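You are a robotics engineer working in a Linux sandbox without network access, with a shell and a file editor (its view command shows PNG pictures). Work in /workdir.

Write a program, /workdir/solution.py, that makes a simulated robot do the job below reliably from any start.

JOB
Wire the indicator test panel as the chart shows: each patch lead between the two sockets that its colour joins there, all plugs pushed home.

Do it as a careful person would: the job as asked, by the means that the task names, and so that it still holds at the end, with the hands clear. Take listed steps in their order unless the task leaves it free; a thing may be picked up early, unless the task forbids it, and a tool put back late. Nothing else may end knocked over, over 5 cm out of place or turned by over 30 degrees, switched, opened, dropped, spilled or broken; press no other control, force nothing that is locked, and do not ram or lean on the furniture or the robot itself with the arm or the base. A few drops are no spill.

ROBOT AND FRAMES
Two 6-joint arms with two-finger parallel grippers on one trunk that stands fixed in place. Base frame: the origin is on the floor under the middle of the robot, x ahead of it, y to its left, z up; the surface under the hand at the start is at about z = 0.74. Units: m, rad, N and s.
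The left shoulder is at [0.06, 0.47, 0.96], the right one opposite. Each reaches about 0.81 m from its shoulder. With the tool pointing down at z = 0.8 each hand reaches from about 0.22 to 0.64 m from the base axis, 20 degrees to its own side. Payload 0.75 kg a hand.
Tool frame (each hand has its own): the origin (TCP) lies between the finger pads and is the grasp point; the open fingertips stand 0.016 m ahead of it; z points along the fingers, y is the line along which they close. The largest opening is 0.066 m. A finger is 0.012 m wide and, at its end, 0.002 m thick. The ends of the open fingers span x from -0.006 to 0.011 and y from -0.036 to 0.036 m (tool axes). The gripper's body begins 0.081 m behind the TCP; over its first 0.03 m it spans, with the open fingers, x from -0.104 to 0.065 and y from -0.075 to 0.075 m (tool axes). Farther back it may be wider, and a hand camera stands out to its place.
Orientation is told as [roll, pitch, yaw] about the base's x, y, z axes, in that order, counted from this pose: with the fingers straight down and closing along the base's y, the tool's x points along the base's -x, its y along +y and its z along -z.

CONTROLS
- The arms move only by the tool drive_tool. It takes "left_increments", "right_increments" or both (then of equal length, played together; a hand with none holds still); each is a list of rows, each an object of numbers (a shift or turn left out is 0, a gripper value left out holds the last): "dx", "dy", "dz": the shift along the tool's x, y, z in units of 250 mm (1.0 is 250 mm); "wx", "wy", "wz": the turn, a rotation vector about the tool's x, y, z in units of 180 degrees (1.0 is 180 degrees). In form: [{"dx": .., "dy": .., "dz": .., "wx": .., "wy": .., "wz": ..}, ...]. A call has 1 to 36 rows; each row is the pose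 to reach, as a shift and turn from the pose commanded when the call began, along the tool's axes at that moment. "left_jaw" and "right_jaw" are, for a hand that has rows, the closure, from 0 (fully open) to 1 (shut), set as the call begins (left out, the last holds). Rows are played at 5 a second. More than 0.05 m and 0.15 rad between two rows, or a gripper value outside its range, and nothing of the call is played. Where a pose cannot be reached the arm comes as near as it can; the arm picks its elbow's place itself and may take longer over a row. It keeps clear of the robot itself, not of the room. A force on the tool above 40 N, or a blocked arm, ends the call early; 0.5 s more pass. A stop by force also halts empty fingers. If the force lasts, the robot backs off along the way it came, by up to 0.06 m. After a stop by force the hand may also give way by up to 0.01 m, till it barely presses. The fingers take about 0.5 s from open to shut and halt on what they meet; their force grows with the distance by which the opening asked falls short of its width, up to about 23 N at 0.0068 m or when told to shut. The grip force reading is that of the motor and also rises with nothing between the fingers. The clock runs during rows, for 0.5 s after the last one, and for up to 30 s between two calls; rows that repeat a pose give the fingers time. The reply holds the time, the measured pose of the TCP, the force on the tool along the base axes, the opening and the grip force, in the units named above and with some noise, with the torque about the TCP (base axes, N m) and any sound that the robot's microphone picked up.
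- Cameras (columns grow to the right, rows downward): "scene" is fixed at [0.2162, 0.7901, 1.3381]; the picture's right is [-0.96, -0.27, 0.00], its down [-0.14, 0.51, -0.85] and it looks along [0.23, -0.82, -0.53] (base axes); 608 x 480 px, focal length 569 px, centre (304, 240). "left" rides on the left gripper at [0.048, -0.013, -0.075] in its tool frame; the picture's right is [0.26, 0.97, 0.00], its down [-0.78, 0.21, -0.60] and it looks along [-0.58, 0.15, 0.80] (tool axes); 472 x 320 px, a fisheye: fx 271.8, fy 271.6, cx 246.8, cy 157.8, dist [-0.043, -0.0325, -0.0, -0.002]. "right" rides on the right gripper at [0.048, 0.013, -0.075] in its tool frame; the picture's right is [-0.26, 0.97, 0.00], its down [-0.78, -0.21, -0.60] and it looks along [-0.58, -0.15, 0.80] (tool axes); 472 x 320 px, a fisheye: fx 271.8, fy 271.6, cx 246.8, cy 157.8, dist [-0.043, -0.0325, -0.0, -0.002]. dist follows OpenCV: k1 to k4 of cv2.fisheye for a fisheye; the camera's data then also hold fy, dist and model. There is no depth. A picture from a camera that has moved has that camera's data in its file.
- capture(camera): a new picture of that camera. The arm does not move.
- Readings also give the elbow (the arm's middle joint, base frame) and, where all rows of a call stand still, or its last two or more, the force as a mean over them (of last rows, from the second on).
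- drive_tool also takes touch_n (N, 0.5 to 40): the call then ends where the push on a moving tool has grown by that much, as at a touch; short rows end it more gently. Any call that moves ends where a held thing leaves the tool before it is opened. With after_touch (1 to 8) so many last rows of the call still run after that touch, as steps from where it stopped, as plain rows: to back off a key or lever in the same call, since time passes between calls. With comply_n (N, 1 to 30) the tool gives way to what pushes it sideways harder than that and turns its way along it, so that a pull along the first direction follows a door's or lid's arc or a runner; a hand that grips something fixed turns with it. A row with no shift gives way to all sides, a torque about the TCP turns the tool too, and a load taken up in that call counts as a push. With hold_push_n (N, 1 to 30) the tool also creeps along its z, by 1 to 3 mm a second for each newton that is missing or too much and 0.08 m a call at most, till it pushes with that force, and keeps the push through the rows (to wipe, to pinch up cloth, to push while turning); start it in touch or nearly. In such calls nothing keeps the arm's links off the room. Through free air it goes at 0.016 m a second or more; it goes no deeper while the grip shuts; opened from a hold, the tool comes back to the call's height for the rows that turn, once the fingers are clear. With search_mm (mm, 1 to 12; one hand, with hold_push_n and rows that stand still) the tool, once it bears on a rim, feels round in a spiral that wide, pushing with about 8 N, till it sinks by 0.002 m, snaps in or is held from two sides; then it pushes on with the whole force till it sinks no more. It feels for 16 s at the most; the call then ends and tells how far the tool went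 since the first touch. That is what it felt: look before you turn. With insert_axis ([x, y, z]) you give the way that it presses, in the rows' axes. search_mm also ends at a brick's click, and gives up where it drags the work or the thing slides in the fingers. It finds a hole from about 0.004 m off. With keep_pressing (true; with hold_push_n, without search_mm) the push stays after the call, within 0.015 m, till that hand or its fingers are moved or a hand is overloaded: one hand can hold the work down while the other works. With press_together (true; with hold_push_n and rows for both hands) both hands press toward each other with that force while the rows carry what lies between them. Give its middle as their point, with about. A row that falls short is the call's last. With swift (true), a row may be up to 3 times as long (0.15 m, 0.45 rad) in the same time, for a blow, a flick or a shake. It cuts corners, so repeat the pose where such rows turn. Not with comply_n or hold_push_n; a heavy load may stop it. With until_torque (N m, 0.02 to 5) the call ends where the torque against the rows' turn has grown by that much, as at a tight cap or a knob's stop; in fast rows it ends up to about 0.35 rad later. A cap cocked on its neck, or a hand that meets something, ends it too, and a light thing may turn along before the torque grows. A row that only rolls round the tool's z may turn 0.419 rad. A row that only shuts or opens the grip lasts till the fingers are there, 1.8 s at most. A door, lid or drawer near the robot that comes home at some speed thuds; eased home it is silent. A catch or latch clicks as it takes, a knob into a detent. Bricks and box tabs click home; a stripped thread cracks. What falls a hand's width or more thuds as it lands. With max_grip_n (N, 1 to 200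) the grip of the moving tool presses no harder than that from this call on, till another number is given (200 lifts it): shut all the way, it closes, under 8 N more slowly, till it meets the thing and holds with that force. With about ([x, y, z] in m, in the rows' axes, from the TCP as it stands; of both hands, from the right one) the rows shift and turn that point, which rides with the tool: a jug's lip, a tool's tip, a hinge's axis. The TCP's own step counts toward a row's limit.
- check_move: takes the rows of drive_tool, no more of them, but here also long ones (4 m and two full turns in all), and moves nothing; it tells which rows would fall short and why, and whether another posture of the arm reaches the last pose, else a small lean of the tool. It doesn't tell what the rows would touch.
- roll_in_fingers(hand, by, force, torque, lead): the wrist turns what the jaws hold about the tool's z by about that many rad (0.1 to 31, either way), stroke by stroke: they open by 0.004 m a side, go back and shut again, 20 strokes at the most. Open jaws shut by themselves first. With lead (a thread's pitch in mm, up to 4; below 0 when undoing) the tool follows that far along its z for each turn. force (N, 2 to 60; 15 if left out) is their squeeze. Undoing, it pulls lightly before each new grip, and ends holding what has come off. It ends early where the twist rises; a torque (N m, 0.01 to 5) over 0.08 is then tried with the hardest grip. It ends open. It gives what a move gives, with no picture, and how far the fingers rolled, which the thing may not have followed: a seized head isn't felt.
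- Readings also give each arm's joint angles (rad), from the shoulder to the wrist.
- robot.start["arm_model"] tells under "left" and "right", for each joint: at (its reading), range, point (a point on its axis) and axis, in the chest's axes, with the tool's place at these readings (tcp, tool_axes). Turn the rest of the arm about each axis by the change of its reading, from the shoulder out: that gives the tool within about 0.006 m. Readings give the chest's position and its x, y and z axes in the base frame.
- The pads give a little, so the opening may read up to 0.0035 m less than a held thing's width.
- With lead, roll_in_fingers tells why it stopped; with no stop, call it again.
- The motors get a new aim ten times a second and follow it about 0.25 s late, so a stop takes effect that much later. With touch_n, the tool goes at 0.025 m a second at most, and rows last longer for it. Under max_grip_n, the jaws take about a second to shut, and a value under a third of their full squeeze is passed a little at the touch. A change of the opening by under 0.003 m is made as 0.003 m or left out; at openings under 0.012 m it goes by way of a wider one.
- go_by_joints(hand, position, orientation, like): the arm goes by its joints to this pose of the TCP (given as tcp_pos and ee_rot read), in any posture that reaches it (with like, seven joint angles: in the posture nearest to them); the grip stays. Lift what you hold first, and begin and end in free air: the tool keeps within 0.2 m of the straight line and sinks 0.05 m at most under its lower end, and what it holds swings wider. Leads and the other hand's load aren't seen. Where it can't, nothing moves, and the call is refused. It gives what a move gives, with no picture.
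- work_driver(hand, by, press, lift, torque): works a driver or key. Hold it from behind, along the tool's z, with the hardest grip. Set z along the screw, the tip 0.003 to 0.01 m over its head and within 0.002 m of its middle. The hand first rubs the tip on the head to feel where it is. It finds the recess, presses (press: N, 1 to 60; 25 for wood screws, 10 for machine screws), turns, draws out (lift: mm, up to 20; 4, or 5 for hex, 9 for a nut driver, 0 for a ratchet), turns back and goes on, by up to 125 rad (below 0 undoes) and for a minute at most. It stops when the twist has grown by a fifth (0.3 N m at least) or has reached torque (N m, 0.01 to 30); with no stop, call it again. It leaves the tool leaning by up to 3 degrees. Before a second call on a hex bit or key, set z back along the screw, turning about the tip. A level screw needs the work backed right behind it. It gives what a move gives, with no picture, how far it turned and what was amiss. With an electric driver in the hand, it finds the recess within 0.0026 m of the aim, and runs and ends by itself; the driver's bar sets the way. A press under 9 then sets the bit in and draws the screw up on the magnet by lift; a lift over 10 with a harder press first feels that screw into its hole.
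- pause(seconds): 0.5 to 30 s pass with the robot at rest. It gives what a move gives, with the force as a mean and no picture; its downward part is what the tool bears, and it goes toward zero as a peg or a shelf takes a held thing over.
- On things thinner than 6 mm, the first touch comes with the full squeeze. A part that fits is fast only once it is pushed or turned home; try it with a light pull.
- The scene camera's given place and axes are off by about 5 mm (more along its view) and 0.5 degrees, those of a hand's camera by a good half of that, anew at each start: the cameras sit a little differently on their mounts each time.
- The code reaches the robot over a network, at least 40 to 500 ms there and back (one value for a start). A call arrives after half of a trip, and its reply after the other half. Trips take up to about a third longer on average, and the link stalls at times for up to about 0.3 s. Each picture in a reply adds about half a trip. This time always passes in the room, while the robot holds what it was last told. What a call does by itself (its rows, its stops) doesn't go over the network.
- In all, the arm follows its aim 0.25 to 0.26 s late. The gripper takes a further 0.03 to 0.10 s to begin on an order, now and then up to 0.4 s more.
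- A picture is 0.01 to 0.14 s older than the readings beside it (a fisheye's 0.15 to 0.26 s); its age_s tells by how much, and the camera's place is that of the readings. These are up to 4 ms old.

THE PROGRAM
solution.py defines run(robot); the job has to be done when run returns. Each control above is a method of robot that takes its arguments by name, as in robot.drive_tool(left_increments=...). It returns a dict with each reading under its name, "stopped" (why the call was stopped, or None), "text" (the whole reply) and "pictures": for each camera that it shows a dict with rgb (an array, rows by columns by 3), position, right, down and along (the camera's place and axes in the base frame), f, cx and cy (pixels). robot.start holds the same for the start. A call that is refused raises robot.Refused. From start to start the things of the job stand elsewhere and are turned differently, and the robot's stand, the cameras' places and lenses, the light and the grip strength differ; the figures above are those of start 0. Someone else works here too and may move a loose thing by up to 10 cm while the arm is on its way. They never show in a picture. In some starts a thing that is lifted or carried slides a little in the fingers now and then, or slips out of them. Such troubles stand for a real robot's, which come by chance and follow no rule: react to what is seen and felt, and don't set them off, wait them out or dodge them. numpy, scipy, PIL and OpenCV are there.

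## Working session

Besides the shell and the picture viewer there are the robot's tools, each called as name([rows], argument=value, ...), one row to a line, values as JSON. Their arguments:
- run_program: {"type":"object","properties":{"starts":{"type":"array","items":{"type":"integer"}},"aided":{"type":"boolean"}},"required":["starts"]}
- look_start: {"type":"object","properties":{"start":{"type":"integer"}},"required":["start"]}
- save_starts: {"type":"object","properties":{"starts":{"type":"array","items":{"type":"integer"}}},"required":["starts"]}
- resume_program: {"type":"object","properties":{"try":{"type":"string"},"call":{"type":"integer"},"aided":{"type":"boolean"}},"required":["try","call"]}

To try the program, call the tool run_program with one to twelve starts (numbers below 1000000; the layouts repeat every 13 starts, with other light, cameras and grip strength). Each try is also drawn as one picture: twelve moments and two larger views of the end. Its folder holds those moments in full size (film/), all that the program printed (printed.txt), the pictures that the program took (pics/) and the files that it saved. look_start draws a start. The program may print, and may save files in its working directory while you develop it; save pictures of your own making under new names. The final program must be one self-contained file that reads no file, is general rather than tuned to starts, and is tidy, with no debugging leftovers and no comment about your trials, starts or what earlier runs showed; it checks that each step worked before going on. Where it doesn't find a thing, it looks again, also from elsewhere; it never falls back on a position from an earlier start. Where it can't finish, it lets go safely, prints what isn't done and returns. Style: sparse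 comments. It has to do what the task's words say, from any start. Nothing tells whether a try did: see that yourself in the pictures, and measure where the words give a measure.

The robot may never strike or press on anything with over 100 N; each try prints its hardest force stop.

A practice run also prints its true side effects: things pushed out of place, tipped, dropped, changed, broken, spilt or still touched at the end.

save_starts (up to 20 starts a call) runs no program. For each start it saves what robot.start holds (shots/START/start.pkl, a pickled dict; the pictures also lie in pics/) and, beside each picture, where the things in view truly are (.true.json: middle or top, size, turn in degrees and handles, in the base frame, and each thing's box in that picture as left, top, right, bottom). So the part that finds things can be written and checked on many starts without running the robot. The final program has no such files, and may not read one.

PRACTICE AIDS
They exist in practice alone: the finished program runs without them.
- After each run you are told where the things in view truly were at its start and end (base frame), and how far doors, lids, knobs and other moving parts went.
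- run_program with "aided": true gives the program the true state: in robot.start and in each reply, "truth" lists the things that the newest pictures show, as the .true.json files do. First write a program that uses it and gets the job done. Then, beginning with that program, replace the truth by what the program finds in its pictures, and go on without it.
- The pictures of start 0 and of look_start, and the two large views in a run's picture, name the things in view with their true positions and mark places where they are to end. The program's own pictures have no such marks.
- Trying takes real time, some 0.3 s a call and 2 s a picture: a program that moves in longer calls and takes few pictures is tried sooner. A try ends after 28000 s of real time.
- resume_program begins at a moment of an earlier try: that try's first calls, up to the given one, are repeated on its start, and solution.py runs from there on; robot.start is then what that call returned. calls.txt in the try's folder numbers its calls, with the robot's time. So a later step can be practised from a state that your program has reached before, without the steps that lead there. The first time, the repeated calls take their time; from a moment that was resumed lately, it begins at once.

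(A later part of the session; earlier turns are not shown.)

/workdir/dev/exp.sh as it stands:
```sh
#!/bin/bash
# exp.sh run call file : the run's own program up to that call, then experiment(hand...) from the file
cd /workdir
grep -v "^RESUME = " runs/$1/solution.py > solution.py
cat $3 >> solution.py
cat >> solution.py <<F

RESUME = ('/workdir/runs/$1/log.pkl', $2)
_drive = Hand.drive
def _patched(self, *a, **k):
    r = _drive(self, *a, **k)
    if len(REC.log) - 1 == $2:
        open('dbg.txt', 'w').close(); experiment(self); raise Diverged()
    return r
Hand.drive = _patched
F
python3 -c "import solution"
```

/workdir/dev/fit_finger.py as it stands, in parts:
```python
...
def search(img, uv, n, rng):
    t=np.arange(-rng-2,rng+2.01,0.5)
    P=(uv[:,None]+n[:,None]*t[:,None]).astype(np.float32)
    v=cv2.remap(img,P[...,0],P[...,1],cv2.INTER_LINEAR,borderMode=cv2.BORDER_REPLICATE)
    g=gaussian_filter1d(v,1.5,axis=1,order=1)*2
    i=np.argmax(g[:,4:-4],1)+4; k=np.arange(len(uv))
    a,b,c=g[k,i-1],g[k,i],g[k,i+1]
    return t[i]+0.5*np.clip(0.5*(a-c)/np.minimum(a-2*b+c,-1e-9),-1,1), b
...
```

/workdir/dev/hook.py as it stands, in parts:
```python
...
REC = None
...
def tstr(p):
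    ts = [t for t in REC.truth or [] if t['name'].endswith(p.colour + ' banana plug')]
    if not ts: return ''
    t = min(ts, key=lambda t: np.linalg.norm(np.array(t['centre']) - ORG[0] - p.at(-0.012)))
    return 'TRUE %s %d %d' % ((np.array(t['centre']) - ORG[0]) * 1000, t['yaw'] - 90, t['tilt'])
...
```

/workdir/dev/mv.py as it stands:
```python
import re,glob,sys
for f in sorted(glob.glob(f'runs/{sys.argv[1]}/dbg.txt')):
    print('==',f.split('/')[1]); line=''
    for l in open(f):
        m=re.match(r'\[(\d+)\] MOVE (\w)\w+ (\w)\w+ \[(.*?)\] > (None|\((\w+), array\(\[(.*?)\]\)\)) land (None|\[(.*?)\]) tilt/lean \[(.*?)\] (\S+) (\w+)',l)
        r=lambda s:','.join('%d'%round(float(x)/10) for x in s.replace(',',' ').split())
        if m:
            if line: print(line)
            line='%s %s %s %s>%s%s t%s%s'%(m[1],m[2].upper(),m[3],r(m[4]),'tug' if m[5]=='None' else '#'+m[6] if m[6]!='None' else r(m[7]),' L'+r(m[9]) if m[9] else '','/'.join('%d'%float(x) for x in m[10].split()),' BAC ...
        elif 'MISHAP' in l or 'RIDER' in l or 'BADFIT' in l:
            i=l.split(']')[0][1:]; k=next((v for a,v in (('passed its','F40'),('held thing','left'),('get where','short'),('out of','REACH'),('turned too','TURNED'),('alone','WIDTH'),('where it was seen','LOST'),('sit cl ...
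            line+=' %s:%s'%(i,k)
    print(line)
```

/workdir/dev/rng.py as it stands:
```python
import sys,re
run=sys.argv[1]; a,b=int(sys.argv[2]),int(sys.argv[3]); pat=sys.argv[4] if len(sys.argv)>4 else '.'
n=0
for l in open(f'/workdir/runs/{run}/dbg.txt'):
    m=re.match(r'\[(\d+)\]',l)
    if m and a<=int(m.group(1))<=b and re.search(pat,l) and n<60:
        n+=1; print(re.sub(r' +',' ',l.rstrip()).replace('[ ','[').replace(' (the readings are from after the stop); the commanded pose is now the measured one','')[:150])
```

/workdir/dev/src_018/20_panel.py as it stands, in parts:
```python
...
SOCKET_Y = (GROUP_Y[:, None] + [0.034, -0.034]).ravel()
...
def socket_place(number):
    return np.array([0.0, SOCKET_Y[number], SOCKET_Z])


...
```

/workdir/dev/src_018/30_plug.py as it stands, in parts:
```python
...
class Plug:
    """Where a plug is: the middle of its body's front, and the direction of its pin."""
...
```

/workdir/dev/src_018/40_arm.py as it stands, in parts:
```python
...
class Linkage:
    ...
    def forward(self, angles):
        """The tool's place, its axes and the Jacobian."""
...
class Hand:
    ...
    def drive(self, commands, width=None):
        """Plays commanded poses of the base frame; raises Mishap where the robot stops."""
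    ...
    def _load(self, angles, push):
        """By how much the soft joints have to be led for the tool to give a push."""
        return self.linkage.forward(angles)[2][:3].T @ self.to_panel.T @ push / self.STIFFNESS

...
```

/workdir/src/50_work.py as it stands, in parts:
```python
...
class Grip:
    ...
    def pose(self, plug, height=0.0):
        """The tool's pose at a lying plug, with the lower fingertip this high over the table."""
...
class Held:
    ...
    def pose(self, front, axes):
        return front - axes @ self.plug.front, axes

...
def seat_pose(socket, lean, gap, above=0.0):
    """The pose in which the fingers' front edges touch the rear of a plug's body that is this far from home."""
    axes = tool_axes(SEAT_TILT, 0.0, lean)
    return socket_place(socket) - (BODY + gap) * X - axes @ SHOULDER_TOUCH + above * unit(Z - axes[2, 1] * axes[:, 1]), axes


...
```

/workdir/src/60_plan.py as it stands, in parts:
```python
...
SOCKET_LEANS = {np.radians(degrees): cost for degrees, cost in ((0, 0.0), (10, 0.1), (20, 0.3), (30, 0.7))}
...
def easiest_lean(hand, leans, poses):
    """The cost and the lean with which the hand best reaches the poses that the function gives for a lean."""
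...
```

```bash
cd /workdir; python3 dev/pr2.py 019 | sed 's/ q4//g' | cut -c1-620; python3 dev/mv.py '019_start98' | cut -c1-160;  python3 dev/mv.py '019_start115' | cut -c1-160; grep -c UNFIT runs/019*/dbg.txt | tr '\n' ' '
```

```text
103 0l 5.3>0.1 14..S.. | 2l 5.1>0.1 11.S.. | 1l 5.4>3.8 23...... | 1l 3.8>3.3 26....... | 1l 3.3>2.5 29........ | 1l 2.2>2.3 29........F | 1l 2.3>3.3 26.......F | 1l 3.3>6.3 26.......F | 4l 6.3>3.9 20.....F | 4l 3.9>1.6 23......F | 4l 1.6>0.1 23.....S.. | 7r 7.4>-0.3 20....S.. | 5r 6.5>0.1 20....S.. | 3l 5.5>0.9 17...S.. | 3l 0.9>1.3 20. | 3l 1.3>1.1 23. | 6r 6.2>-0.1 14..S.. | 1l 3.4>-0.2 20....S..
105 7r 5.4>-0.1 17...S.. | 5r 5.1>-0.4 17...S.. | 1l 6.2>4.3 23...... | 1l 4.3>2.3 26....... | 1l 2.3>0.1 11.S.. | 4l 6.9>2.2 17....F | 4l 2.2>-0.4 14..S.. | 3l 6.3>1.2 14..S.. | 3l 1.2>1.2 17. | 3l 1.2>1.1 20. | 6r 6.0>0.6 17...S.. | 0l 6.3>0.0 17...S.. | 2l 6.2>3.8 23...... | 2l 3.8>-0.2 20....S..
107 0l 5.5>0.1 14..S.. | 2l 5.3>0.2 17...S.. | 7r 6.3>0.3 17...S.. | 5r 6.4>0.5 20....S.. | 3l 6.1>1.1 17...S.. | 3l 1.1>1.0 20. | 6r 5.9>1.0 20....S.. | 6r 1.0>0.2 23. | 4r 7.0>0.7 17...S.. | 1l 5.9>3.6 23...... | 1l 3.6>0.6 14..S..
110 7r 6.5>-0.2 20....S.. | 5r 5.6>0.0 17...S.. | 3l 6.1>2.4 23...... | 3l 2.4>1.2 20....S.. | 3l 1.2>1.1 23. | 6r 5.9>0.8 17...S.. | 6r 0.8>0.8 20. | 0l 5.5>0.1 20....S.. | 2l 5.9>0.7 14..S.. | 4r 6.4>2.8 17....F | 4l 2.8>0.6 11.S.. | 1l 6.1>0.0 23.....S..
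111 7r 5.5>0.2 14..S.. | 5r 6.3>-0.1 23.....S.F | 4l 6.5>0.2 17...S.. | 1l 5.9>0.3 14..S.. | 3l 6.8>0.8 20....S.. | 3l 0.8>1.1 23. | 3l 1.1>1.2 23. | 6r 6.3>0.9 17...S.. | 6r 0.9>0.8 20. | 0l 5.3>-0.0 14..S.. | 2l 6.4>0.4 11.S..
112 7r 5.9>-0.2 20....S.. | 5r 6.5>-0.4 23.....S.F | 3l 6.2>0.9 14..S.. | 3l 0.9>0.9 17. | 6r 6.3>1.0 14..S.. | 6r 1.0>0.4 17. | 0l 6.3>-0.1 17...S.. | 2l 6.4>-0.0 23.....S.. | 1l 6.4>0.2 17...S.. | 4l 5.9>2.6 23...... | 4l 2.6>-0.4 20....S..
115 7r 6.1>-0.4 11.S.. | 5r 6.3>2.5 23...... | 5r 2.5>0.2 14..S.. | 3l 4.6>0.9 11.S.. | 3l 0.9>1.1 14. | 3l 1.1>1.1 17. | 6r 6.4>0.8 17...S.. | 6r 0.8>0.2 20. | 0l 6.1>-0.0 23.....S.. | 2l 4.6>-0.0 20....S.. | 4r 6.5>0.0 20....S.. | 1l 5.9>-0.1 17...S..
t85 7r 6.1>0.1 17...S.. | 5r 6.2>0.1 14..S.. | 1l 5.7>-0.0 17...S.. | 4l 6.1>5.0 20.....F | 4l 5.0>4.5 17....F | 4l 4.5>4.1 17....F | 4l 4.1>6.6 20.....F | 3l 6.6>1.3 14..S.. | 3l 1.3>1.0 17. | 3l 1.0>1.1 20. | 6r 6.1>0.8 20....S.. | 6r 0.8>0.7 23. | 0l 5.8>0.4 11.S.. | 2l 5.3>0.2 17...S.. | 4l 4.0>3.6 17....F | 4l 3.6>3.3 17....F | 4l 3.3>-0.1 17....F | 4l 2.8>2.5 17....F | 4l 2.5>2.1 23......F | 4l 2.1>-0.2 17....F | 4l 1.6>-0.2 20....S.F
t92 5r 6.3>0.7 20.....FS | 5r 0.7>-0.1 17. | 7r 6.0>0.4 14..S.. | 1l 6.4>0.3 11.S.. | 4l 6.0>-0.5 20....S.. | 3l 6.4>0.6 14..S.. | 6r 6.7>0.4 20....S.. | 0l 6.4>-0.1 14..S.. | 2l 6.3>-0.5 14..S..
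t95 1l 6.5>0.7 17...S.. | 1l 0.7>1.1 20. | 1l 1.1>0.5 23. | 4l 6.0>0.4 23.....S.F | 0l 4.6>0.6 8S.. | 2l 6.2>0.3 11.S.. | 7r 5.4>-0.3 14..S.. | 5r 7.3>-0.4 20....S.F | 3l 5.9>3.7 23...... | 3l 3.7>0.6 23.....S.. | 6r 6.8>0.3 20....S.F | 4l 0.8>0.5 17.
t97 7r 6.0>1.0 23...... | 7r 1.0>0.3 11.S.. | 5r 6.7>-0.3 17...S.. | 4r 7.2>-0.3 20....S.. | 1l 5.4>-0.0 20....S.. | 3l 6.4>0.4 23.....S.. | 6r 6.8>0.7 14..S.. | 0l 5.6>0.9 23......S | 0l 0.9>-0.3 23. | 2l 6.0>-0.4 11.S..
t98 7r 6.6>0.1 17...S.. | 5r 6.7>1.1 20.....F | 5r 1.1>0.3 8S.. | 4l 6.6>1.7 20.....F | 4l 1.7>0.2 11.S.. | 1l 6.2>0.8 14..S.. | 1l 0.8>0.6 17. | 3l 9.3>1.0 14..S.. | 3l 1.0>0.7 17. | 6r 7.4>0.2 20....S.. | 0l 6.2>0.4 8S.. | 2l 6.0>0.3 11.S..
{3.5: {'n': 153, 'F': 26, 'S': 96, 'SF': 7, 'L': 0}}
== 019_start98
35 R g -10,-5>#7 L-16,-11 t20/16/0
121 R g -14,-11>#5 t20/0/20 172:F40
209 R y -13,-19>#4 L-14,1 t20/0/30 284:F40
322 L y -13,1>#1 t20/0/0 335:left
363 L y -6,5>#1 t20/0/0
443 L b -13,23>#3 L-10,-8 t15/0/-10
543 R b -7,-1>#6 t25/16/0 552:[552] MISHAP another lead lies between the fingers and the b
568 L b -6,-2>tug L-10,4 t20/0/0 581:short
598 R b -6,-1>#6 t20/25/0 607:[607] MISHAP another lead lies between the fingers and the b
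623 L b -6,-2>tug L-10,-8 t20/0/0 638:short
655 R b -13,-1>#6 t25/8/0 671:TURNED
704 R b -16,-18>#6 t20/0/0
776 L r -13,10>tug L-13,6 t20/0/0
807 L r -12,7>#0 L-16,16 t20/0/0
888 L r -13,13>#2 t20/0/0
== 019_start115
35 R g -10,-5>#7 L-16,-11 t25/0/0
118 R g -14,-12>#5 t20/0/20
205 L b -10,16>#3 L-16,-4 t20/0/-10
312 R b -13,-5>#6 t20/8/0
395 L r -9,9>#0 L-16,10 t20/0/0
486 L r -16,10>#2 t15/0/0
556 R y -14,-17>#4 L-16,4 t20/0/30 569:left
597 R y -12,-22>#4 L-16,4 t20/0/30
684 L y -11,-3>#1 t20/0/0
runs/019_start103/dbg.txt:0 runs/019_start105/dbg.txt:1 runs/019_start107/dbg.txt:0 runs/019_start110/dbg.txt:0 runs/019_start111/dbg.txt:0 runs/019_start112/dbg.txt:0 runs/019_start115/dbg.txt:0 runs/019_start85/dbg.txt:0 runs/019_start92/dbg.txt:0 runs/019_start95/dbg.txt:0 runs/019_start97/dbg.txt:0 runs/019_start98/dbg.txt:0 
```

```bash
cd /workdir; python3 dev/rng.py 019_start85 0 2000 'socket 4|MOVE' | cut -c1-120; python3 dev/rng.py 019_start85 395 480 'press|STOP|socket' | cut -c1-120
```

```text
[35] MOVE right green [-95.2 -47.4] > (7, array([-14.5, -251.5])) land [-160. -105.] tilt/lean [20. 16. 0.] 0.013 False
[123] MOVE right green [-154.6 -123.2] > None land [-194.6 -123.2] tilt/lean [15. 0. 0.] 0.062 False
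[154] MOVE right green [-195.4 -119.2] > (5, array([-14.5, -106.5])) land None tilt/lean [20. 0. 20.] 0.013 False
[223] MOVE right yellow [-133.8 -190.2] > (None, array([-160., -0.])) land [-100. -160.] tilt/lean [20. 0. 8.] 0.013 Fal
[273] MOVE left yellow [-159.8 -0.8] > (1, array([-14.5, 183.5])) land [-115. 40.] tilt/lean [20. -0. -0.] 0.017 False
[357] MOVE left yellow [-114. 39.8] > (4, array([-14.5, -38.5])) land None tilt/lean [20. -0. -20.] 0.013 False
[395] socket 4 gap 6.0545 [-0.3 -0.1] [0.3 -0.2] 0.95 52 TRUE [-24.4 -35.4 40. ] 1 90
[416] socket 4 gap 5.0404 [-0.1 0.1] [0.4 0.2] 0.96 53 TRUE [-23.4 -35.4 40. ] 1 89
[436] socket 4 gap 4.4868 [-0.1 0.1] [0.5 0.3] 0.95 52 TRUE [-23.4 -35.4 40. ] 1 89
[456] socket 4 gap 4.0961 [-0.1 0.1] [0.5 0.3] 0.96 53 TRUE [-22.4 -35.4 40. ] 1 89
[488] MOVE left black [-131.7 232.7] > (3, array([-14.5, 38.5])) land [-100. -80.] tilt/lean [15. -0. -10.] 0.013 False
[599] MOVE right black [-102.2 1.1] > (6, array([-14.5, -183.5])) land None tilt/lean [25. 16. 0.] 0.013 False
[682] MOVE left red [-126.3 104.1] > (0, array([-14.5, 251.5])) land [-145. 70.] tilt/lean [20. -0. -0.] 0.013 False
[763] MOVE left red [-143.3 62. ] > (2, array([-14.5, 106.5])) land None tilt/lean [15. -0. -0.] 0.013 False
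[841] socket 4 gap 3.9515 [0.2 -0. ] [-0.6 0.6] 0.96 53 TRUE [-22.4 -34.4 40. ] 0 90
[861] socket 4 gap 3.6175 [-0.1 0.1] [0.6 0.3] 0.91 50 TRUE [-22.4 -35.4 40. ] 1 90
[881] socket 4 gap 3.2581 [-0. 0.1] [0.6 0.3] 0.93 51 TRUE [-21.4 -35.4 40. ] 1 90
[939] socket 4 gap 2.8118 [-0.1 0. ] [0.1 0.3] 0.93 51 TRUE [-21.4 -35.4 40. ] 0 90
[959] socket 4 gap 2.5368 [-0.2 0.1] [0.9 0.4] 0.96 53 TRUE [-21.4 -35.4 40. ] 1 90
[981] socket 4 gap 2.0996 [-0.2 0.1] [0.9 0.1] 0.98 54 TRUE [-20.4 -35.4 40. ] 1 90
[1039] socket 4 gap 1.5931 [-0.1 0.1] [0.5 0.1] 0.95 52 TRUE [-20.4 -35.4 40. ] 1 89
[1060] socket 4 gap -0.2233 [-0. 0.1] [0.2 0.2] 0.98 54 TRUE [-18.4 -35.4 40. ] 0 89
[395] socket 4 gap 6.0545 [-0.3 -0.1] [0.3 -0.2] 0.95 52 TRUE [-24.4 -35.4 40. ] 1 90
[404] press 8.0 miss [9.4 0.7 2.1] F [-10.8 4.6 -1.1] 0.0062 False TRUE [-24.4 -35.4 39. ] 1 91
[405] press 11.0 miss [8.3 0.6 0.8] F [-16.3 6. -3.9] 0.0065 False TRUE [-24.4 -35.4 40. ] 2 90
[406] press 14.0 miss [7.2 0.1 -0.2] F [-20.9 8.1 -6.4] 0.0067 False TRUE [-24.4 -35.4 41. ] 2 88
[407] press 17.0 miss [6.8 -0.1 -0.4] F [-21.9 7.5 -5.1] 0.0067 False TRUE [-24.4 -35.4 41. ] 2 88
[408] press 20.0 miss [6.6 -0.2 -0.2] F [-26.5 11.1 -4.9] 0.0067 False TRUE [-23.4 -35.4 41. ] 2 88
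[409] STOPPED stopped in row 5 (left hand): the force on the tool passed its limit at 40 N
[416] socket 4 gap 5.0404 [-0.1 0.1] [0.4 0.2] 0.96 53 TRUE [-23.4 -35.4 40. ] 1 89
[425] press 8.0 miss [9.1 1.1 3.3] F [-10.1 3.7 0.1] 0.006 False TRUE [-23.4 -35.4 40. ] 1 91
[426] press 11.0 miss [7.9 0.8 1.2] F [-16.6 7.4 -7.7] 0.0062 False TRUE [-23.4 -35.4 40. ] 2 89
[427] press 14.0 miss [6.3 -0. 0.4] F [-22.6 10.7 -7.5] 0.0067 False TRUE [-23.4 -35.4 41. ] 2 89
[428] press 17.0 miss [5.9 -0.3 0.2] F [-27.8 13.4 -6.9] 0.0067 False TRUE [-23.4 -35.4 41. ] 1 88
[429] STOPPED stopped in row 20 (left hand): the force on the tool passed its limit at 40 N
[436] socket 4 gap 4.4868 [-0.1 0.1] [0.5 0.3] 0.95 52 TRUE [-23.4 -35.4 40. ] 1 89
[445] press 8.0 miss [7.2 0.5 2.7] F [-9.4 2.9 0.4] 0.0065 False TRUE [-23.4 -35.4 40. ] 1 91
[446] press 11.0 miss [6.4 0.5 0.9] F [-11.9 3.3 -6.1] 0.0067 False TRUE [-23.4 -35.4 40. ] 2 89
[447] press 14.0 miss [5.8 0.1 0.7] F [-19.2 7.6 -7.7] 0.0067 False TRUE [-23.4 -35.4 40. ] 2 89
[448] press 17.0 miss [5.5 -0.4 0.1] F [-17.8 6.6 -9. ] 0.0067 False TRUE [-23.4 -35.4 41. ] 1 88
[449] STOPPED stopped in row 5 (left hand): the force on the tool passed its limit at 40 N
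[456] socket 4 gap 4.0961 [-0.1 0.1] [0.5 0.3] 0.96 53 TRUE [-22.4 -35.4 40. ] 1 89
[465] press 8.0 miss [7.9 1.3 3.8] F [-10.1 2.9 -1.8] 0.006 False TRUE [-22.4 -35.4 40. ] 1 91
[466] press 11.0 miss [7.7 0.8 2.2] F [-17.5 6.4 -6.4] 0.006 False TRUE [-22.4 -35.4 40. ] 2 89
[467] press 14.0 miss [7.6 0.4 1.8] F [-15.3 3.3 -8.5] 0.006 False TRUE [-22.4 -35.4 41. ] 1 88
[468] press 17.0 miss [6. 0.5 2.3] F [-12. -3.5 -7.1] 0.0065 False TRUE [-22.4 -35.4 41. ] 1 89
[469] press 20.0 miss [5.7 -0.6 1.8] F [-29.6 11. -8.7] 0.0065 False TRUE [-22.4 -35.4 41. ] 1 88
[470] STOPPED stopped in row 4 (left hand): the force on the tool passed its limit at 40 N
```

```bash
cd /workdir; python3 dev/rng.py 019_start103 250 400 'press|STOP|socket' | cut -c1-110 | head -48; python3 dev/rng.py 019_start103 900 950 'press|STOP|socket' | cut -c1-110
```

```text
[250] press 17.0 miss [8.2 0.9 0.2] F [-13.5 -2.4 -3.8] 0.0062 False TRUE [-8.9 191.8 41. ] 1 89
[251] press 20.0 miss [7.8 0.9 0.4] F [-28.3 3. -7.2] 0.0062 False TRUE [-8.9 191.8 41. ] 1 89
[252] press 23.0 miss [7.4 0.9 0.3] F [-21. -2.2 -7.8] 0.0063 False TRUE [-8.9 191.8 41. ] 1 89
[255] socket 1 gap 3.7906 [-0.2 0.1] [0.4 1.5] 0.95 52 TRUE [-8.9 191.8 40. ] 1 89
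[264] press 8.0 miss [8.1 1.1 1.7] F [-12.9 2.7 0.7] 0.006 False TRUE [-8.9 191.8 40. ] 2 91
[265] press 11.0 miss [8.1 1.1 1.3] F [-16. 1.6 -4. ] 0.006 False TRUE [-8.9 191.8 40. ] 1 90
[266] press 14.0 miss [7.2 1.1 0.3] F [-15.1 -0.5 -5.6] 0.006 False TRUE [-7.9 191.8 40. ] 1 89
[267] press 17.0 miss [7. 1. 0.2] F [-17. -2.9 -6.7] 0.006 False TRUE [-7.9 191.8 41. ] 0 89
[268] press 20.0 miss [6.9 1. 0.2] F [-19.3 -2.7 -7.5] 0.006 False TRUE [-7.9 191.8 41. ] 0 89
[269] press 23.0 miss [6.8 1.1 0.1] F [-26.5 1.5 -11. ] 0.0062 False TRUE [-7.9 191.8 41. ] 0 89
[270] press 26.0 miss [6.3 1.3 -0.2] F [-26.7 -1.2 -10.5] 0.0063 False TRUE [-7.9 191.8 40. ] 0 89
[273] socket 1 gap 3.2964 [-0.3 0.1] [0.8 1.7] 0.93 51 TRUE [-7.9 191.8 40. ] 1 90
[282] press 8.0 miss [6.8 1.2 1.6] F [-17.2 4.9 0. ] 0.0063 False TRUE [-7.9 191.8 40. ] 2 91
[283] press 11.0 miss [6. 0.9 0.9] F [-18.9 3.8 -4. ] 0.0065 False TRUE [-7.9 191.8 40. ] 1 90
[284] press 14.0 miss [5.8 1.1 0.4] F [-19.1 0.8 -5.3] 0.0066 False TRUE [-7.9 191.8 40. ] 1 89
[285] press 17.0 miss [5.7 0.9 0.4] F [-18.6 -2.6 -6.5] 0.0066 False TRUE [-7.9 191.8 40. ] 0 89
[286] press 20.0 miss [5.5 0.9 0.5] F [-24.8 0.3 -7.9] 0.0067 False TRUE [-7.9 191.8 40. ] 0 89
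[287] press 23.0 miss [5.4 1. 0.5] F [-33.7 3.4 -10.1] 0.0067 False TRUE [-7.9 191.8 40. ] 0 89
[288] press 26.0 miss [5.3 0.8 0.4] F [-31.6 2.7 -10.7] 0.0067 False TRUE [-7.9 191.8 40. ] 0 89
[289] press 29.0 miss [5.1 0.9 0.4] F [-36.2 2.9 -9.9] 0.0067 False TRUE [-7.9 191.8 40. ] 0 89
[292] socket 1 gap 2.5304 [-0.4 0. ] [0.8 1.2] 0.93 51 TRUE [-7.9 191.8 40. ] 1 90
[298] socket 1 gap 2.1878 [-0.3 0. ] [0.5 0.5] 1.0 55 TRUE [-7.9 191.8 40. ] 1 90
[307] press 8.0 miss [6.1 0.9 2.3] F [-8.6 0.7 -1.1] 0.0064 False TRUE [-7.9 191.8 40. ] 1 91
[308] press 11.0 miss [5.4 0.9 1.4] F [-10.9 1.1 -4.3] 0.0065 False TRUE [-7.9 191.8 40. ] 1 89
[309] press 14.0 miss [5.1 0.9 1. ] F [-18.8 2.3 -9. ] 0.0065 False TRUE [-7.9 191.8 40. ] 1 89
[310] press 17.0 miss [4.9 0.7 1. ] F [-23.1 2.8 -8.5] 0.0066 False TRUE [-7.9 191.8 40. ] 0 89
[311] press 20.0 miss [4.8 0.8 1. ] F [-19.6 -2.2 -8.9] 0.0066 False TRUE [-6.9 191.8 40. ] 0 89
[312] press 23.0 miss [4.6 0.7 1. ] F [-22.8 -1. -8.3] 0.0066 False TRUE [-6.9 191.8 40. ] 0 89
[313] press 26.0 miss [4.5 0.9 1. ] F [-29.1 1.4 -11.9] 0.0066 False TRUE [-6.9 191.8 40. ] 0 89
[314] press 29.0 miss [4.4 0.9 1. ] F [-31.2 0.2 -10.1] 0.0067 False TRUE [-6.9 191.8 40. ] 0 89
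[315] STOPPED stopped in row 3 (left hand): the force on the tool passed its limit at 40 N
[322] socket 1 gap 2.3483 [-0.4 0. ] [0.7 0.7] 0.95 52 TRUE [-6.9 191.8 40. ] 1 91
[331] press 8.0 miss [5.9 1. 0.8] F [-12.4 1.6 0.9] 0.0063 False TRUE [-6.9 191.8 40. ] 2 91
[332] press 11.0 miss [5.1 1. 0.2] F [-19.8 3.8 -2.3] 0.0066 False TRUE [-6.9 191.8 40. ] 1 90
[333] press 14.0 miss [4.8 0.9 -0. ] F [-22.2 2.8 -0.8] 0.0066 False TRUE [-6.9 191.8 40. ] 1 90
[334] press 17.0 miss [4.6 1. -0.1] F [-27.1 4.4 -3. ] 0.0066 False TRUE [-6.9 191.8 40. ] 1 90
[335] press 20.0 miss [4.4 1.1 0.2] F [-28.7 1.9 -1.4] 0.0067 False TRUE [-6.9 191.8 40. ] 1 90
[336] press 23.0 miss [4.3 1.3 0.2] F [-27.3 0.6 -1. ] 0.0067 False TRUE [-6.9 191.8 40. ] 1 90
[337] press 26.0 miss [4.2 1.5 0.3] F [-28.2 -1.4 -1.7] 0.0067 False TRUE [-6.9 191.8 40. ] 1 90
[338] STOPPED stopped in row 20 (left hand): the force on the tool passed its limit at 40 N
[345] socket 1 gap 3.2714 [-0.3 0.1] [1. 0.9] 0.93 51 TRUE [-7.9 191.8 40. ] 1 91
[354] press 8.0 miss [6.4 1.1 0.5] F [-14.3 2. 4.1] 0.006 False TRUE [-7.9 191.8 40. ] 2 91
[355] press 11.0 miss [6.3 1.1 0.4] F [-18.2 1.9 0.9] 0.006 False TRUE [-7.9 191.8 40. ] 1 91
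[356] press 14.0 miss [5.2 1. -0. ] F [-13.9 -1.4 -1.4] 0.0062 False TRUE [-6.9 191.8 40. ] 1 90
[357] press 17.0 miss [5.1 1.1 -0.1] F [-28.3 3.5 -2.1] 0.0063 False TRUE [-6.9 191.8 40. ] 1 90
[358] press 20.0 miss [4.8 1.3 -0. ] F [-26.2 -0.4 -0.8] 0.0063 False TRUE [-6.9 191.8 40. ] 1 90
[359] press 23.0 miss [4.6 1.2 -0. ] F [-31.5 3. -1.2] 0.0064 False TRUE [-6.9 191.8 40. ] 1 90
[360] press 26.0 miss [4.4 1.3 -0. ] F [-36. 4.3 -1.9] 0.0064 False TRUE [-6.9 191.8 40. ] 1 90
[904] socket 2 gap 0.2248 [-0.1 0.3] [-0.3 1.2] 1.0 55 TRUE [-4.9 115.8 40. ] 0 90
[909] socket 3 gap 0.54 [-0.2 0. ] [0. -0.] 0.67 37 TRUE [-4.9 46.8 40. ] 0 90
[914] socket 4 gap -0.1101 [0.2 0.1] [-0.3 0.8] 0.91 50 TRUE [-4.9 -29.2 40. ] 0 90
[921] socket 5 gap -0.0223 [0.1 0.3] [-0.1 0.8] 1.0 55 TRUE [-4.9 -98.2 40. ] -180 90
[926] socket 6 gap -0.0446 [0.2 -0. ] [-0.1 -0. ] 0.67 37 TRUE [-4.9 -174.2 40. ] 0 90
[931] socket 7 gap -0.0617 [0.2 0.3] [-0. 1.2] 1.0 55 TRUE [-4.9 -242.2 40. ] -180 90
```

```bash
cd /workdir; python3 dev/rng.py 019_start85 396 404 '.' | cut -c1-130; python3 dev/rng.py 019_start103 236 249 'go|press|socket|squeeze' | cut -c1-130
cat > dev/e8.py <<'EOF'

def real_force(hand):
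    r = REC.log[-1][2]
    w = np.r_[r[hand.name + '_wrist_force'], r[hand.name + '_ft_torque']]
    place, axes, J = hand.linkage.forward(hand.angles)
    return J.T @ w, J
def experiment(hand):
    socket = int(np.abs(SOCKET_Y - hand.pose()[0][1]).argmin())
    home = seat_pose(socket, LEAN(hand, socket), 0.0)[0]
    np.set_printoptions(precision=1)
    for force in np.arange(8, 36, 3):
        had = socket in hand.snapped
        angles = hand.angles
        t = np.arange(20)
        sway = SWAY * np.minimum(1, np.minimum(t + 1, t[::-1]) / 3)
        pushes = force * X + BIAS + np.outer(sway * np.sin(t * 2 * np.pi / 6.5), Y) + np.outer(1.2 * sway * np.sin(t * 2 * np.pi / 10), Z)
        lag = hand.friction.lag(SHARE * hand.directions)
        try:
            hand.drive([hand.linkage.forward(angles + hand._load(angles, each) - lag)[:2] for each in pushes])
        except Mishap as m:
            print('STOP', force); break
        tau, J = real_force(hand)
        W = 1 / np.array([0.35, 2.3, 1.4, 0.1, 0.18, 0.1])
        est = np.linalg.lstsq(J[:3].T * W[:, None], tau * W, rcond=None)[0]
        print(force, 'miss', (home - hand.pose()[0]) * 1000, 'R', hand.force, 'est', est, 'w %.1f' % (hand.width * 1000), 'S' * (socket in hand.snapped), tstr(Plug('', socket_place(socket), X))[5:])
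        if had: break
def LEAN(hand, socket):
    return easiest_lean(hand, SOCKET_LEANS, lambda lean: [seat_pose(socket, lean, gap) for gap in (0.0, 0.025)])[1]
SWAY, SHARE, BIAS = 4.0, 0.0, np.zeros(3)
EOF
dev/exp.sh 019_start85 403 dev/e8.py; sed -n 400,406p runs/019_start85/calls.txt | cut -c1-100
```

```text
[396] go l [-53.8 -35.2 49.2] err [0.8 0.2 -0.1] [-0. 0.1 0. ] F [12.3 -12.7 -4.7] w 0.0216
[398] go l [-48.8 -35.2 49.2] err [-0.1 0.9 0.8] [0.1 0. -0. ] F [-5.6 5.5 3.1] w 0.0216
[400] go l [-45.8 -35.2 49.2] err [-0.7 -0.3 -1. ] [0.1 -0. -0. ] F [-11.7 11. 2. ] w 0.0216
[401] squeeze 0.0035
[403] go l [-41.8 -35.2 49.2] err [-3.9 -1.1 -1.7] [0.4 0.5 -0.2] F [-19.1 14.8 3.9] w 0.006
[404] press 8.0 miss [9.4 0.7 2.1] F [-10.8 4.6 -1.1] 0.0062 False TRUE [-24.4 -35.4 39. ] 1 91
[238] socket 1 gap 5.3959 [-0.1 0.3] [0.4 1.1] 0.93 51 TRUE [-9.9 191.8 40. ] 0 89
[239] go l [-53.1 183.5 49.8] err [1.5 -0.1 -0.1] [-0.1 -0.2 0.2] F [9.8 -6.8 -6.2] w 0.0222
[241] go l [-48.1 183.5 49.8] err [-0.4 0. 0.3] [0.2 0.1 -0.2] F [-10.4 6.1 1.2] w 0.0222
[243] go l [-45.1 183.5 49.8] err [-0.3 -0.1 -0.5] [0.2 0.1 -0.2] F [-10.1 4.8 2.2] w 0.0222
[244] squeeze 0.0035
[246] go l [-41.1 183.5 49.8] err [-3.8 0.1 -1.5] [-0. 0.6 -0. ] F [-19.9 7.3 2.4] w 0.006
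[247] press 8.0 miss [8.8 0.5 1.6] F [-7.4 -0.6 -0.3] 0.006 False TRUE [-9.9 191.8 40. ] 1 90
[248] press 11.0 miss [8.6 0.8 0.7] F [-19.4 4.6 -3.5] 0.006 False TRUE [-9.9 191.8 40. ] 1 89
[249] press 14.0 miss [8.3 0.9 0.3] F [-17.3 -0.1 -3.9] 0.006 False TRUE [-8.9 191.8 41. ] 1 89
400 654.4 s drive_tool
401 654.6 s capture
402 656.8 s drive_tool
403 658.4 s drive_tool
404 663.1 s drive_tool
405 667.8 s drive_tool
406 672.5 s drive_tool
```

resume_program(try="019_start85", call=403, aided=true)

```text
start 85: the program ran to its end; ended at 731 s after 9 calls; force stops 0; side effects: fp yellow lead b is still touched; picture: runs/020_start85/film.png
truly, at the start (base frame, m): red patch lead middle [0.341, 0.058, 0.744]; red banana plug middle [0.427, 0.161, 0.747], turned 127.0 degrees; red banana plug middle [0.467, 0.112, 0.747], turned 121.0 degrees; yellow patch lead middle [0.292, -0.174, 0.742]; yellow banana plug middle [0.421, -0.135, 0.746], turned 96.0 degrees; yellow banana plug middle [0.426, -0.187, 0.746], turned 96.0 degrees; black patch lead middle [0.295, 0.246, 0.742]; black banana plug middle [0.423, 0.287, 0.746], turned 97.0 degrees; black banana plug middle [0.429, 0.236, 0.746], turned 97.0 degrees; green patch lead middle [0.355, 0.094, 0.743]; green banana plug middle [0.484, 0.052, 0.746], turned 61.0 degrees; green banana plug middle [0.458, 0.006, 0.747], turned 61.0 degrees
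truly, at the end (base frame, m): red patch lead middle [0.364, 0.036, 0.742]; red banana plug middle [0.427, 0.161, 0.747], turned 130.0 degrees; red banana plug middle [0.518, 0.053, 0.747], turned 107.0 degrees; yellow patch lead middle [0.419, 0.127, 0.759]; yellow banana plug middle [0.54, 0.238, 0.78], turned 90.0 degrees; yellow banana plug middle [0.54, 0.016, 0.78], turned 91.0 degrees; black patch lead middle [0.295, 0.246, 0.742]; black banana plug middle [0.423, 0.287, 0.746], turned 97.0 degrees; black banana plug middle [0.429, 0.236, 0.746], turned 97.0 degrees; green patch lead middle [0.412, -0.122, 0.758]; green banana plug middle [0.54, -0.052, 0.78], turned 90.0 degrees; green banana plug middle [0.54, -0.196, 0.78], turned 90.0 degrees
8 miss [9.1 0.7 2.4] R [-12.7   6.9  -2.2] est [-11.7   5.9  -2.4] w 6.2  [-24.4 -35.4  39. ] 1 92
11 miss [8.5 1.  1.5] R [-3.1 -4.2 -0.3] est [-5.4 -2.4  0.5] w 6.2  [-24.4 -35.4  40. ] 2 90
14 miss [8.  0.8 1. ] R [-20.8   9.4  -1.1] est [-20.    8.5  -1.2] w 6.5  [-23.4 -35.4  40. ] 2 89
17 miss [7.  0.4 0.7] R [-14.7   4.3  -2. ] est [-16.6   5.4  -1.1] w 6.7  [-23.4 -35.4  40. ] 2 89
20 miss [6.2 0.4 0.5] R [-26.4  12.8  -3.8] est [-26.4  11.7  -3.3] w 6.7  [-23.4 -35.4  40. ] 2 89
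23 miss [5.7 0.3 0.7] R [-16.8   2.   -2. ] est [-18.8   2.8  -1.2] w 6.7  [-23.4 -35.4  40. ] 2 89
26 miss [4.7 0.2 1. ] R [-20.8   1.4  -2.2] est [-23.6   3.3  -1.4] w 6.7  [-22.4 -35.4  40. ] 2 89
29 miss [ 2.3 -0.3  0.8] R [-23.1   3.7  -5.9] est [-25.5   5.5  -5.4] w 7.0 S [-19.4 -35.4  40. ] 1 89
32 miss [ 1.  -0.6  1. ] R [-30.7   9.2  -5.2] est [-31.8   9.3  -5. ] w 7.0 S [-18.4 -35.4  40. ] 1 89
```

```bash
cd /workdir; sed -i 's/^SWAY, SHARE, BIAS = .*/SWAY, SHARE, BIAS = 4.0, 0.0, np.array([0, 3.0, 0])/' dev/e8.py; dev/exp.sh 019_start85 403 dev/e8.py
```

```text
(no output)
```

resume_program(try="019_start85", call=403, aided=true)

```text
start 85: the program ran to its end; ended at 726 s after 8 calls; force stops 0; side effects: fp yellow lead b is still touched; picture: runs/021_start85/film.png
truly, at the start (base frame, m): red patch lead middle [0.341, 0.058, 0.744]; red banana plug middle [0.427, 0.161, 0.747], turned 127.0 degrees; red banana plug middle [0.467, 0.112, 0.747], turned 121.0 degrees; yellow patch lead middle [0.292, -0.174, 0.742]; yellow banana plug middle [0.421, -0.135, 0.746], turned 96.0 degrees; yellow banana plug middle [0.426, -0.187, 0.746], turned 96.0 degrees; black patch lead middle [0.295, 0.246, 0.742]; black banana plug middle [0.423, 0.287, 0.746], turned 97.0 degrees; black banana plug middle [0.429, 0.236, 0.746], turned 97.0 degrees; green patch lead middle [0.355, 0.094, 0.743]; green banana plug middle [0.484, 0.052, 0.746], turned 61.0 degrees; green banana plug middle [0.458, 0.006, 0.747], turned 61.0 degrees
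truly, at the end (base frame, m): red patch lead middle [0.364, 0.036, 0.742]; red banana plug middle [0.427, 0.161, 0.747], turned 130.0 degrees; red banana plug middle [0.518, 0.053, 0.747], turned 107.0 degrees; yellow patch lead middle [0.419, 0.127, 0.759]; yellow banana plug middle [0.54, 0.238, 0.78], turned 90.0 degrees; yellow banana plug middle [0.54, 0.016, 0.78], turned 91.0 degrees; black patch lead middle [0.295, 0.246, 0.742]; black banana plug middle [0.423, 0.287, 0.746], turned 97.0 degrees; black banana plug middle [0.429, 0.236, 0.746], turned 97.0 degrees; green patch lead middle [0.412, -0.122, 0.758]; green banana plug middle [0.54, -0.052, 0.78], turned 90.0 degrees; green banana plug middle [0.54, -0.196, 0.78], turned 90.0 degrees
8 miss [8.9 0.4 2.5] R [-4.  -4.1 -0.6] est [-5.3 -2.8 -0.4] w 6.2  [-24.4 -35.4  40. ] 1 91
11 miss [ 7.7 -0.7  1.9] R [-9.1 -0.1 -2.6] est [-9.5  0.  -2.3] w 6.2  [-23.4 -34.4  40. ] 0 90
14 miss [ 6.5 -0.3  1.6] R [-13.1   0.3  -3.3] est [-13.5  -0.   -2.8] w 6.5  [-23.4 -35.4  40. ] 1 90
17 miss [ 5.6 -0.3  1. ] R [-21.    7.8  -2.3] est [-20.2   6.8  -2.5] w 6.7  [-22.4 -35.4  40. ] 1 89
20 miss [ 4.9 -0.   0.9] R [-12.   -3.2  -2.9] est [-15.   -1.4  -1.8] w 6.7  [-22.4 -35.4  41. ] 1 89
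23 miss [ 3.3 -0.1  1.1] R [-19.4   0.4  -4.9] est [-20.1   0.5  -4.6] w 6.7  [-21.4 -35.4  40. ] 1 89
26 miss [ 1.8 -0.4  1.4] R [-16.7  -3.   -3.9] est [-19.6  -0.8  -3.2] w 7.0 S [-19.4 -35.4  40. ] 1 89
29 miss [ 0.9 -0.6  1.5] R [-30.8   6.6  -4.5] est [-30.5   5.3  -4.5] w 7.0 S [-18.4 -35.4  40. ] 1 89
```

```bash
cd /workdir; sed -i 's/^SWAY, SHARE, BIAS = .*/SWAY, SHARE, BIAS = 4.0, 0.0, np.array([0, 0.0, 0])/' dev/e8.py; dev/exp.sh 019_start103 246 dev/e8.py
```

```text
(no output)
```

resume_program(try="019_start103", call=246, aided=true)

```text
start 103: the program ran to its end; ended at 419 s after 10 calls; force stops 1, the hardest at 44 N; side effects: fp yellow lead a is still touched; picture: runs/022_start103/film.png
truly, at the start (base frame, m): red patch lead middle [0.346, 0.093, 0.742]; red banana plug middle [0.481, 0.095, 0.746], turned 80.0 degrees; red banana plug middle [0.472, 0.044, 0.746], turned 80.0 degrees; yellow patch lead middle [0.283, -0.068, 0.742]; yellow banana plug middle [0.413, -0.106, 0.746], turned 63.0 degrees; yellow banana plug middle [0.389, -0.152, 0.746], turned 62.0 degrees; black patch lead middle [0.358, 0.363, 0.742]; black banana plug middle [0.486, 0.32, 0.746], turned 60.0 degrees; black banana plug middle [0.46, 0.275, 0.746], turned 60.0 degrees; green patch lead middle [0.366, -0.107, 0.747]; green banana plug middle [0.475, -0.028, 0.746], turned 113.0 degrees; green banana plug middle [0.494, -0.076, 0.746], turned 113.0 degrees
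truly, at the end (base frame, m): red patch lead middle [0.413, 0.239, 0.756]; red banana plug middle [0.54, 0.306, 0.78], turned 90.0 degrees; red banana plug middle [0.54, 0.162, 0.78], turned 90.0 degrees; yellow patch lead middle [0.368, 0.233, 0.752]; yellow banana plug middle [0.538, 0.238, 0.78], turned 91.0 degrees; yellow banana plug middle [0.424, 0.125, 0.747], turned 69.0 degrees; black patch lead middle [0.358, 0.363, 0.742]; black banana plug middle [0.486, 0.32, 0.746], turned 60.0 degrees; black banana plug middle [0.46, 0.275, 0.746], turned 60.0 degrees; green patch lead middle [0.471, 0.201, 0.766]; green banana plug middle [0.335, 0.123, 0.747], turned -64.0 degrees; green banana plug middle [0.371, 0.183, 0.747], turned -66.0 degrees
8 miss [9.2 0.8 2.2] R [-5.5 -1.2 -0.6] est [-7.1 -0.5 -1.7] w 6.0  [ -9.9 191.8  39. ] 2 91
11 miss [9.1 0.7 1.8] R [-16.7   5.   -3.6] est [-15.7   4.1  -4.9] w 6.0  [ -9.9 191.8  40. ] 1 91
14 miss [8.5 0.8 1.2] R [-17.9   4.   -2.6] est [-17.    3.1  -4.3] w 6.0  [ -9.9 191.8  40. ] 1 90
17 miss [7.8 1.  0.7] R [-19.2   3.4  -2.4] est [-18.9   3.   -3.5] w 6.2  [ -8.9 191.8  40. ] 1 89
20 miss [7.5 0.9 0.6] R [-21.6   3.3  -3.7] est [-21.5   2.9  -5.2] w 6.2  [ -8.9 191.8  40. ] 1 89
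23 miss [7.2 1.  0.6] R [-20.4   2.4  -3.5] est [-21.8   3.1  -3.9] w 6.3  [ -8.9 191.8  41. ] 1 89
26 miss [6.2 0.7 0.6] R [-29.7   6.5  -5.8] est [-29.    5.5  -9. ] w 6.3  [ -7.9 191.8  40. ] 1 89
29 miss [5.8 0.7 0.6] R [-31.8   5.4  -5.2] est [-32.    5.   -7.5] w 6.4  [ -7.9 191.8  40. ] 1 89
32 miss [5.2 0.7 0.8] R [-33.2   5.4  -5.6] est [-34.8   5.9  -6.9] w 6.5  [ -7.9 191.8  40. ] 1 89
STOP 35
```

```bash
cd /workdir; python3 dev/rng.py 019_start103 860 900 'press|STOP|socket 1' | cut -c1-110; cat > dev/z5.py <<'EOF'
import sys,glob,re,numpy as np
from collections import defaultdict
D=defaultdict(list)
for f in sorted(glob.glob('/workdir/runs/01[89]_*/dbg.txt')):
    hand='?'; sock=None; k=0
    for l in open(f):
        m=re.search(r'\]   go (.)',l)
        if m: hand=m.group(1)
        m=re.search(r'socket (\d) gap',l)
        if m: sock=m.group(1)
        if 'squeeze' in l: k=0
        m=re.search(r'press (\S+) miss \[(.*?)\] F \[(.*?)\] (\S+) (\w+) TRUE \[.*?\] (-?\d+) (\d+)',l)
        if m:
            k+=1
            yaw=int(m.group(6)); tilt=int(m.group(7))-90
            if abs(yaw)<5 and m.group(5)=='False' and float(m.group(1))==5+3*k:
                D[sock+hand,min(k,3)].append([*map(float,m.group(2).split()),yaw,tilt])
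for s in sorted({k[0] for k in D}):
    print(s,' | '.join('n%d miss y%+.1f z%+.1f yaw%+.1f(%.1f) tilt%+.1f(%.1f)'%(len(a),a[:,1].mean(),a[:,2].mean(),a[:,3].mean(),a[:,3].std(),a[:,4].mean(),a[:,4].std()) for a in (np.array(D[s,k]) for k in (1,3)) if len(a)))
EOF
python3 dev/z5.py
```

```text
[865] press 8.0 miss [8.8 -1.1 0.5] F [-10.9 -2.3 -2.6] 0.006 False TRUE [-9.9 -174.2 40. ] -2 90
[866] press 11.0 miss [7.9 -0.5 -0.8] F [-11.3 -0.7 -1.9] 0.006 False TRUE [-8.9 -174.2 41. ] 0 89
[867] press 14.0 miss [4.5 0.4 -0.4] F [-11.2 1.5 -3. ] 0.0062 True TRUE [-5.9 -175.2 40. ] 1 89
[868] press 14.0 miss [3.2 -0.2 0.1] F [-14.5 -2.2 -1.1] 0.0062 True TRUE [-4.9 -174.2 40. ] 0 89
[882] socket 1 gap 3.4322 [-0.2 0.1] [0.1 0.8] 0.96 53 TRUE [-8.9 191.8 40. ] 0 90
[891] press 8.0 miss [7. 0.1 1.1] F [-8.4 0.2 0.7] 0.0062 False TRUE [-7.9 191.8 40. ] 1 91
[892] press 11.0 miss [5.6 0.3 0.3] F [-13.7 2.2 -1.8] 0.0063 False TRUE [-6.9 191.8 40. ] 1 89
[893] press 14.0 miss [4.9 0.4 -0.2] F [-18.3 3.1 -4.4] 0.0064 False TRUE [-6.9 191.8 40. ] 0 89
[894] press 17.0 miss [4.3 0.3 -0.3] F [-27.7 5.9 -5.3] 0.0066 False TRUE [-6.9 191.8 40. ] 0 89
[895] press 20.0 miss [3.4 0.4 -0.3] F [-24.9 3.3 -5.9] 0.0066 True TRUE [-5.9 191.8 40. ] 0 89
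[896] press 20.0 miss [2.6 -0. -0.3] F [-28.6 5.1 -5.3] 0.0067 True TRUE [-4.9 191.8 40. ] 0 89
[899] socket 1 gap -0.1684 [-0. 0.2] [0.4 1. ] 0.87 48 TRUE [-4.9 191.8 40. ] 1 90
0l n20 miss y+0.6 z+0.5 yaw+0.7(0.5) tilt+0.6(0.7) | n21 miss y+0.4 z-0.2 yaw+0.1(0.3) tilt-1.2(0.6)
1l n33 miss y+0.9 z+0.9 yaw+1.2(0.5) tilt+0.6(0.7) | n91 miss y+0.7 z+0.1 yaw+0.2(0.6) tilt-0.7(0.8)
2l n37 miss y+1.2 z+0.9 yaw+1.1(0.6) tilt+0.6(0.5) | n95 miss y+1.1 z+0.0 yaw-0.2(0.6) tilt-0.5(0.9)
3l n31 miss y+1.1 z+0.8 yaw+1.1(0.6) tilt+0.7(0.7) | n66 miss y+0.3 z-0.0 yaw+0.3(0.6) tilt-1.1(0.9)
4l n37 miss y+0.6 z+1.2 yaw+1.3(0.6) tilt+0.6(0.8) | n79 miss y+0.2 z+0.2 yaw+1.0(0.9) tilt-0.8(0.8)
4r n8 miss y-0.5 z+1.2 yaw-0.2(1.4) tilt+0.4(0.5) | n16 miss y-0.2 z-0.5 yaw-1.0(0.4) tilt-1.6(0.5)
5l n4 miss y+0.3 z+0.4 yaw+1.2(0.4) tilt+0.5(0.9) | n9 miss y+0.3 z+0.2 yaw+1.0(0.0) tilt-0.2(0.9)
5r n25 miss y-1.0 z+1.1 yaw-0.8(0.9) tilt+0.6(0.8) | n44 miss y-0.3 z-0.5 yaw-0.2(0.7) tilt-1.2(0.8)
6r n25 miss y-1.0 z+0.6 yaw-1.3(0.5) tilt+0.2(0.7) | n44 miss y-0.4 z-0.2 yaw-0.3(0.9) tilt-1.0(0.6)
7r n24 miss y-1.0 z+0.4 yaw-1.3(0.5) tilt+0.5(0.6) | n30 miss y-0.2 z-0.3 yaw-0.2(0.6) tilt-0.9(0.8)
```

```bash
cd /workdir; sed -i 's/pushes = force \* X + BIAS/pushes = force * (X + BIAS * [1, hand.side, 1])/; s/^SWAY, SHARE, BIAS = .*/SWAY, SHARE, BIAS = 4.0, 0.0, np.array([0, 0.15, -0.12])/' dev/e8.py; sed -i "s/'est', est, //" dev/e8.py; dev/exp.sh 019_start103 246 dev/e8.py
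```

```text
(no output)
```

resume_program(try="019_start103", call=246, aided=true)

```text
start 103: the program ran to its end; ended at 417 s after 10 calls; force stops 1, the hardest at 42 N; side effects: fp yellow lead a is still touched; picture: runs/023_start103/film.png
truly, at the start (base frame, m): red patch lead middle [0.346, 0.093, 0.742]; red banana plug middle [0.481, 0.095, 0.746], turned 80.0 degrees; red banana plug middle [0.472, 0.044, 0.746], turned 80.0 degrees; yellow patch lead middle [0.283, -0.068, 0.742]; yellow banana plug middle [0.413, -0.106, 0.746], turned 63.0 degrees; yellow banana plug middle [0.389, -0.152, 0.746], turned 62.0 degrees; black patch lead middle [0.358, 0.363, 0.742]; black banana plug middle [0.486, 0.32, 0.746], turned 60.0 degrees; black banana plug middle [0.46, 0.275, 0.746], turned 60.0 degrees; green patch lead middle [0.366, -0.107, 0.747]; green banana plug middle [0.475, -0.028, 0.746], turned 113.0 degrees; green banana plug middle [0.494, -0.076, 0.746], turned 113.0 degrees
truly, at the end (base frame, m): red patch lead middle [0.413, 0.239, 0.756]; red banana plug middle [0.54, 0.306, 0.78], turned 90.0 degrees; red banana plug middle [0.54, 0.162, 0.78], turned 90.0 degrees; yellow patch lead middle [0.368, 0.233, 0.751]; yellow banana plug middle [0.538, 0.238, 0.78], turned 91.0 degrees; yellow banana plug middle [0.424, 0.125, 0.747], turned 69.0 degrees; black patch lead middle [0.358, 0.363, 0.742]; black banana plug middle [0.486, 0.32, 0.746], turned 60.0 degrees; black banana plug middle [0.46, 0.275, 0.746], turned 60.0 degrees; green patch lead middle [0.471, 0.201, 0.766]; green banana plug middle [0.335, 0.122, 0.747], turned -64.0 degrees; green banana plug middle [0.372, 0.183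, 0.747], turned -65.0 degrees
8 miss [9.1 0.7 2.4] R [-10.9   1.2  -0.3] w 6.0  [ -9.9 191.8  39. ] 2 92
11 miss [9.  0.8 2.3] R [-5.7 -3.3  0.6] w 6.0  [ -9.9 191.8  39. ] 2 91
14 miss [8.5 0.6 2. ] R [-15.3   0.7  -1.2] w 6.0  [ -9.9 191.8  40. ] 1 91
17 miss [7.4 0.2 1.6] R [-14.4  -1.2  -0.3] w 6.2  [ -8.9 191.8  40. ] 1 90
20 miss [6.3 0.5 1.5] R [-19.1  -0.9  -1.2] w 6.2  [ -7.9 191.8  40. ] 1 90
23 miss [5.5 0.5 1.3] R [-25.2   2.8  -2. ] w 6.3  [ -6.9 191.8  40. ] 1 90
26 miss [5.2 0.6 1.5] R [-24.2  -1.4  -1.1] w 6.3  [ -6.9 191.8  40. ] 1 90
29 miss [4.7 0.7 2.2] R [-26.7  -1.    0.5] w 6.4  [ -6.9 191.8  40. ] 1 91
32 miss [4.4 0.8 2.7] R [-32.1   2.1  -0.2] w 6.5  [ -6.9 191.8  40. ] 1 91
STOP 35
```

```bash
cd /workdir; cat > dev/e8.py <<'EOF'

def experiment(hand):
    socket = int(np.abs(SOCKET_Y - hand.pose()[0][1]).argmin())
    home = seat_pose(socket, LEAN(hand, socket), 0.0)[0]
    np.set_printoptions(precision=1)
    for force in np.arange(8, 33, 3):
        had = socket in hand.snapped
        angles = hand.angles
        t = np.arange(36)
        sway = SWAY * np.minimum((t + 4) / 32, t[::-1] / 3).clip(0, 1)
        pushes = force * (X + BIAS * [1, hand.side, 1]) + np.outer(sway * np.sin(t * 2 * np.pi / 9), Y) + np.outer(sway * np.cos(t * 2 * np.pi / 9), Z)
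        lag = hand.friction.lag(SHARE * hand.directions)
        try:
            hand.drive([hand.linkage.forward(angles + hand._load(angles, each) - lag)[:2] for each in pushes])
        except Mishap as m:
            print('STOP', force); break
        print(force, 'miss', (home - hand.pose()[0]) * 1000, 'R', hand.force, 'w %.1f' % (hand.width * 1000), 'S' * (socket in hand.snapped), tstr(Plug('', socket_place(socket), X))[5:])
        if had: break
def LEAN(hand, socket):
    return easiest_lean(hand, SOCKET_LEANS, lambda lean: [seat_pose(socket, lean, gap) for gap in (0.0, 0.025)])[1]
SWAY, SHARE, BIAS = 9.0, 0.0, np.array([0, 0.1, -0.06])
EOF
dev/exp.sh 019_start103 246 dev/e8.py
```

```text
(no output)
```

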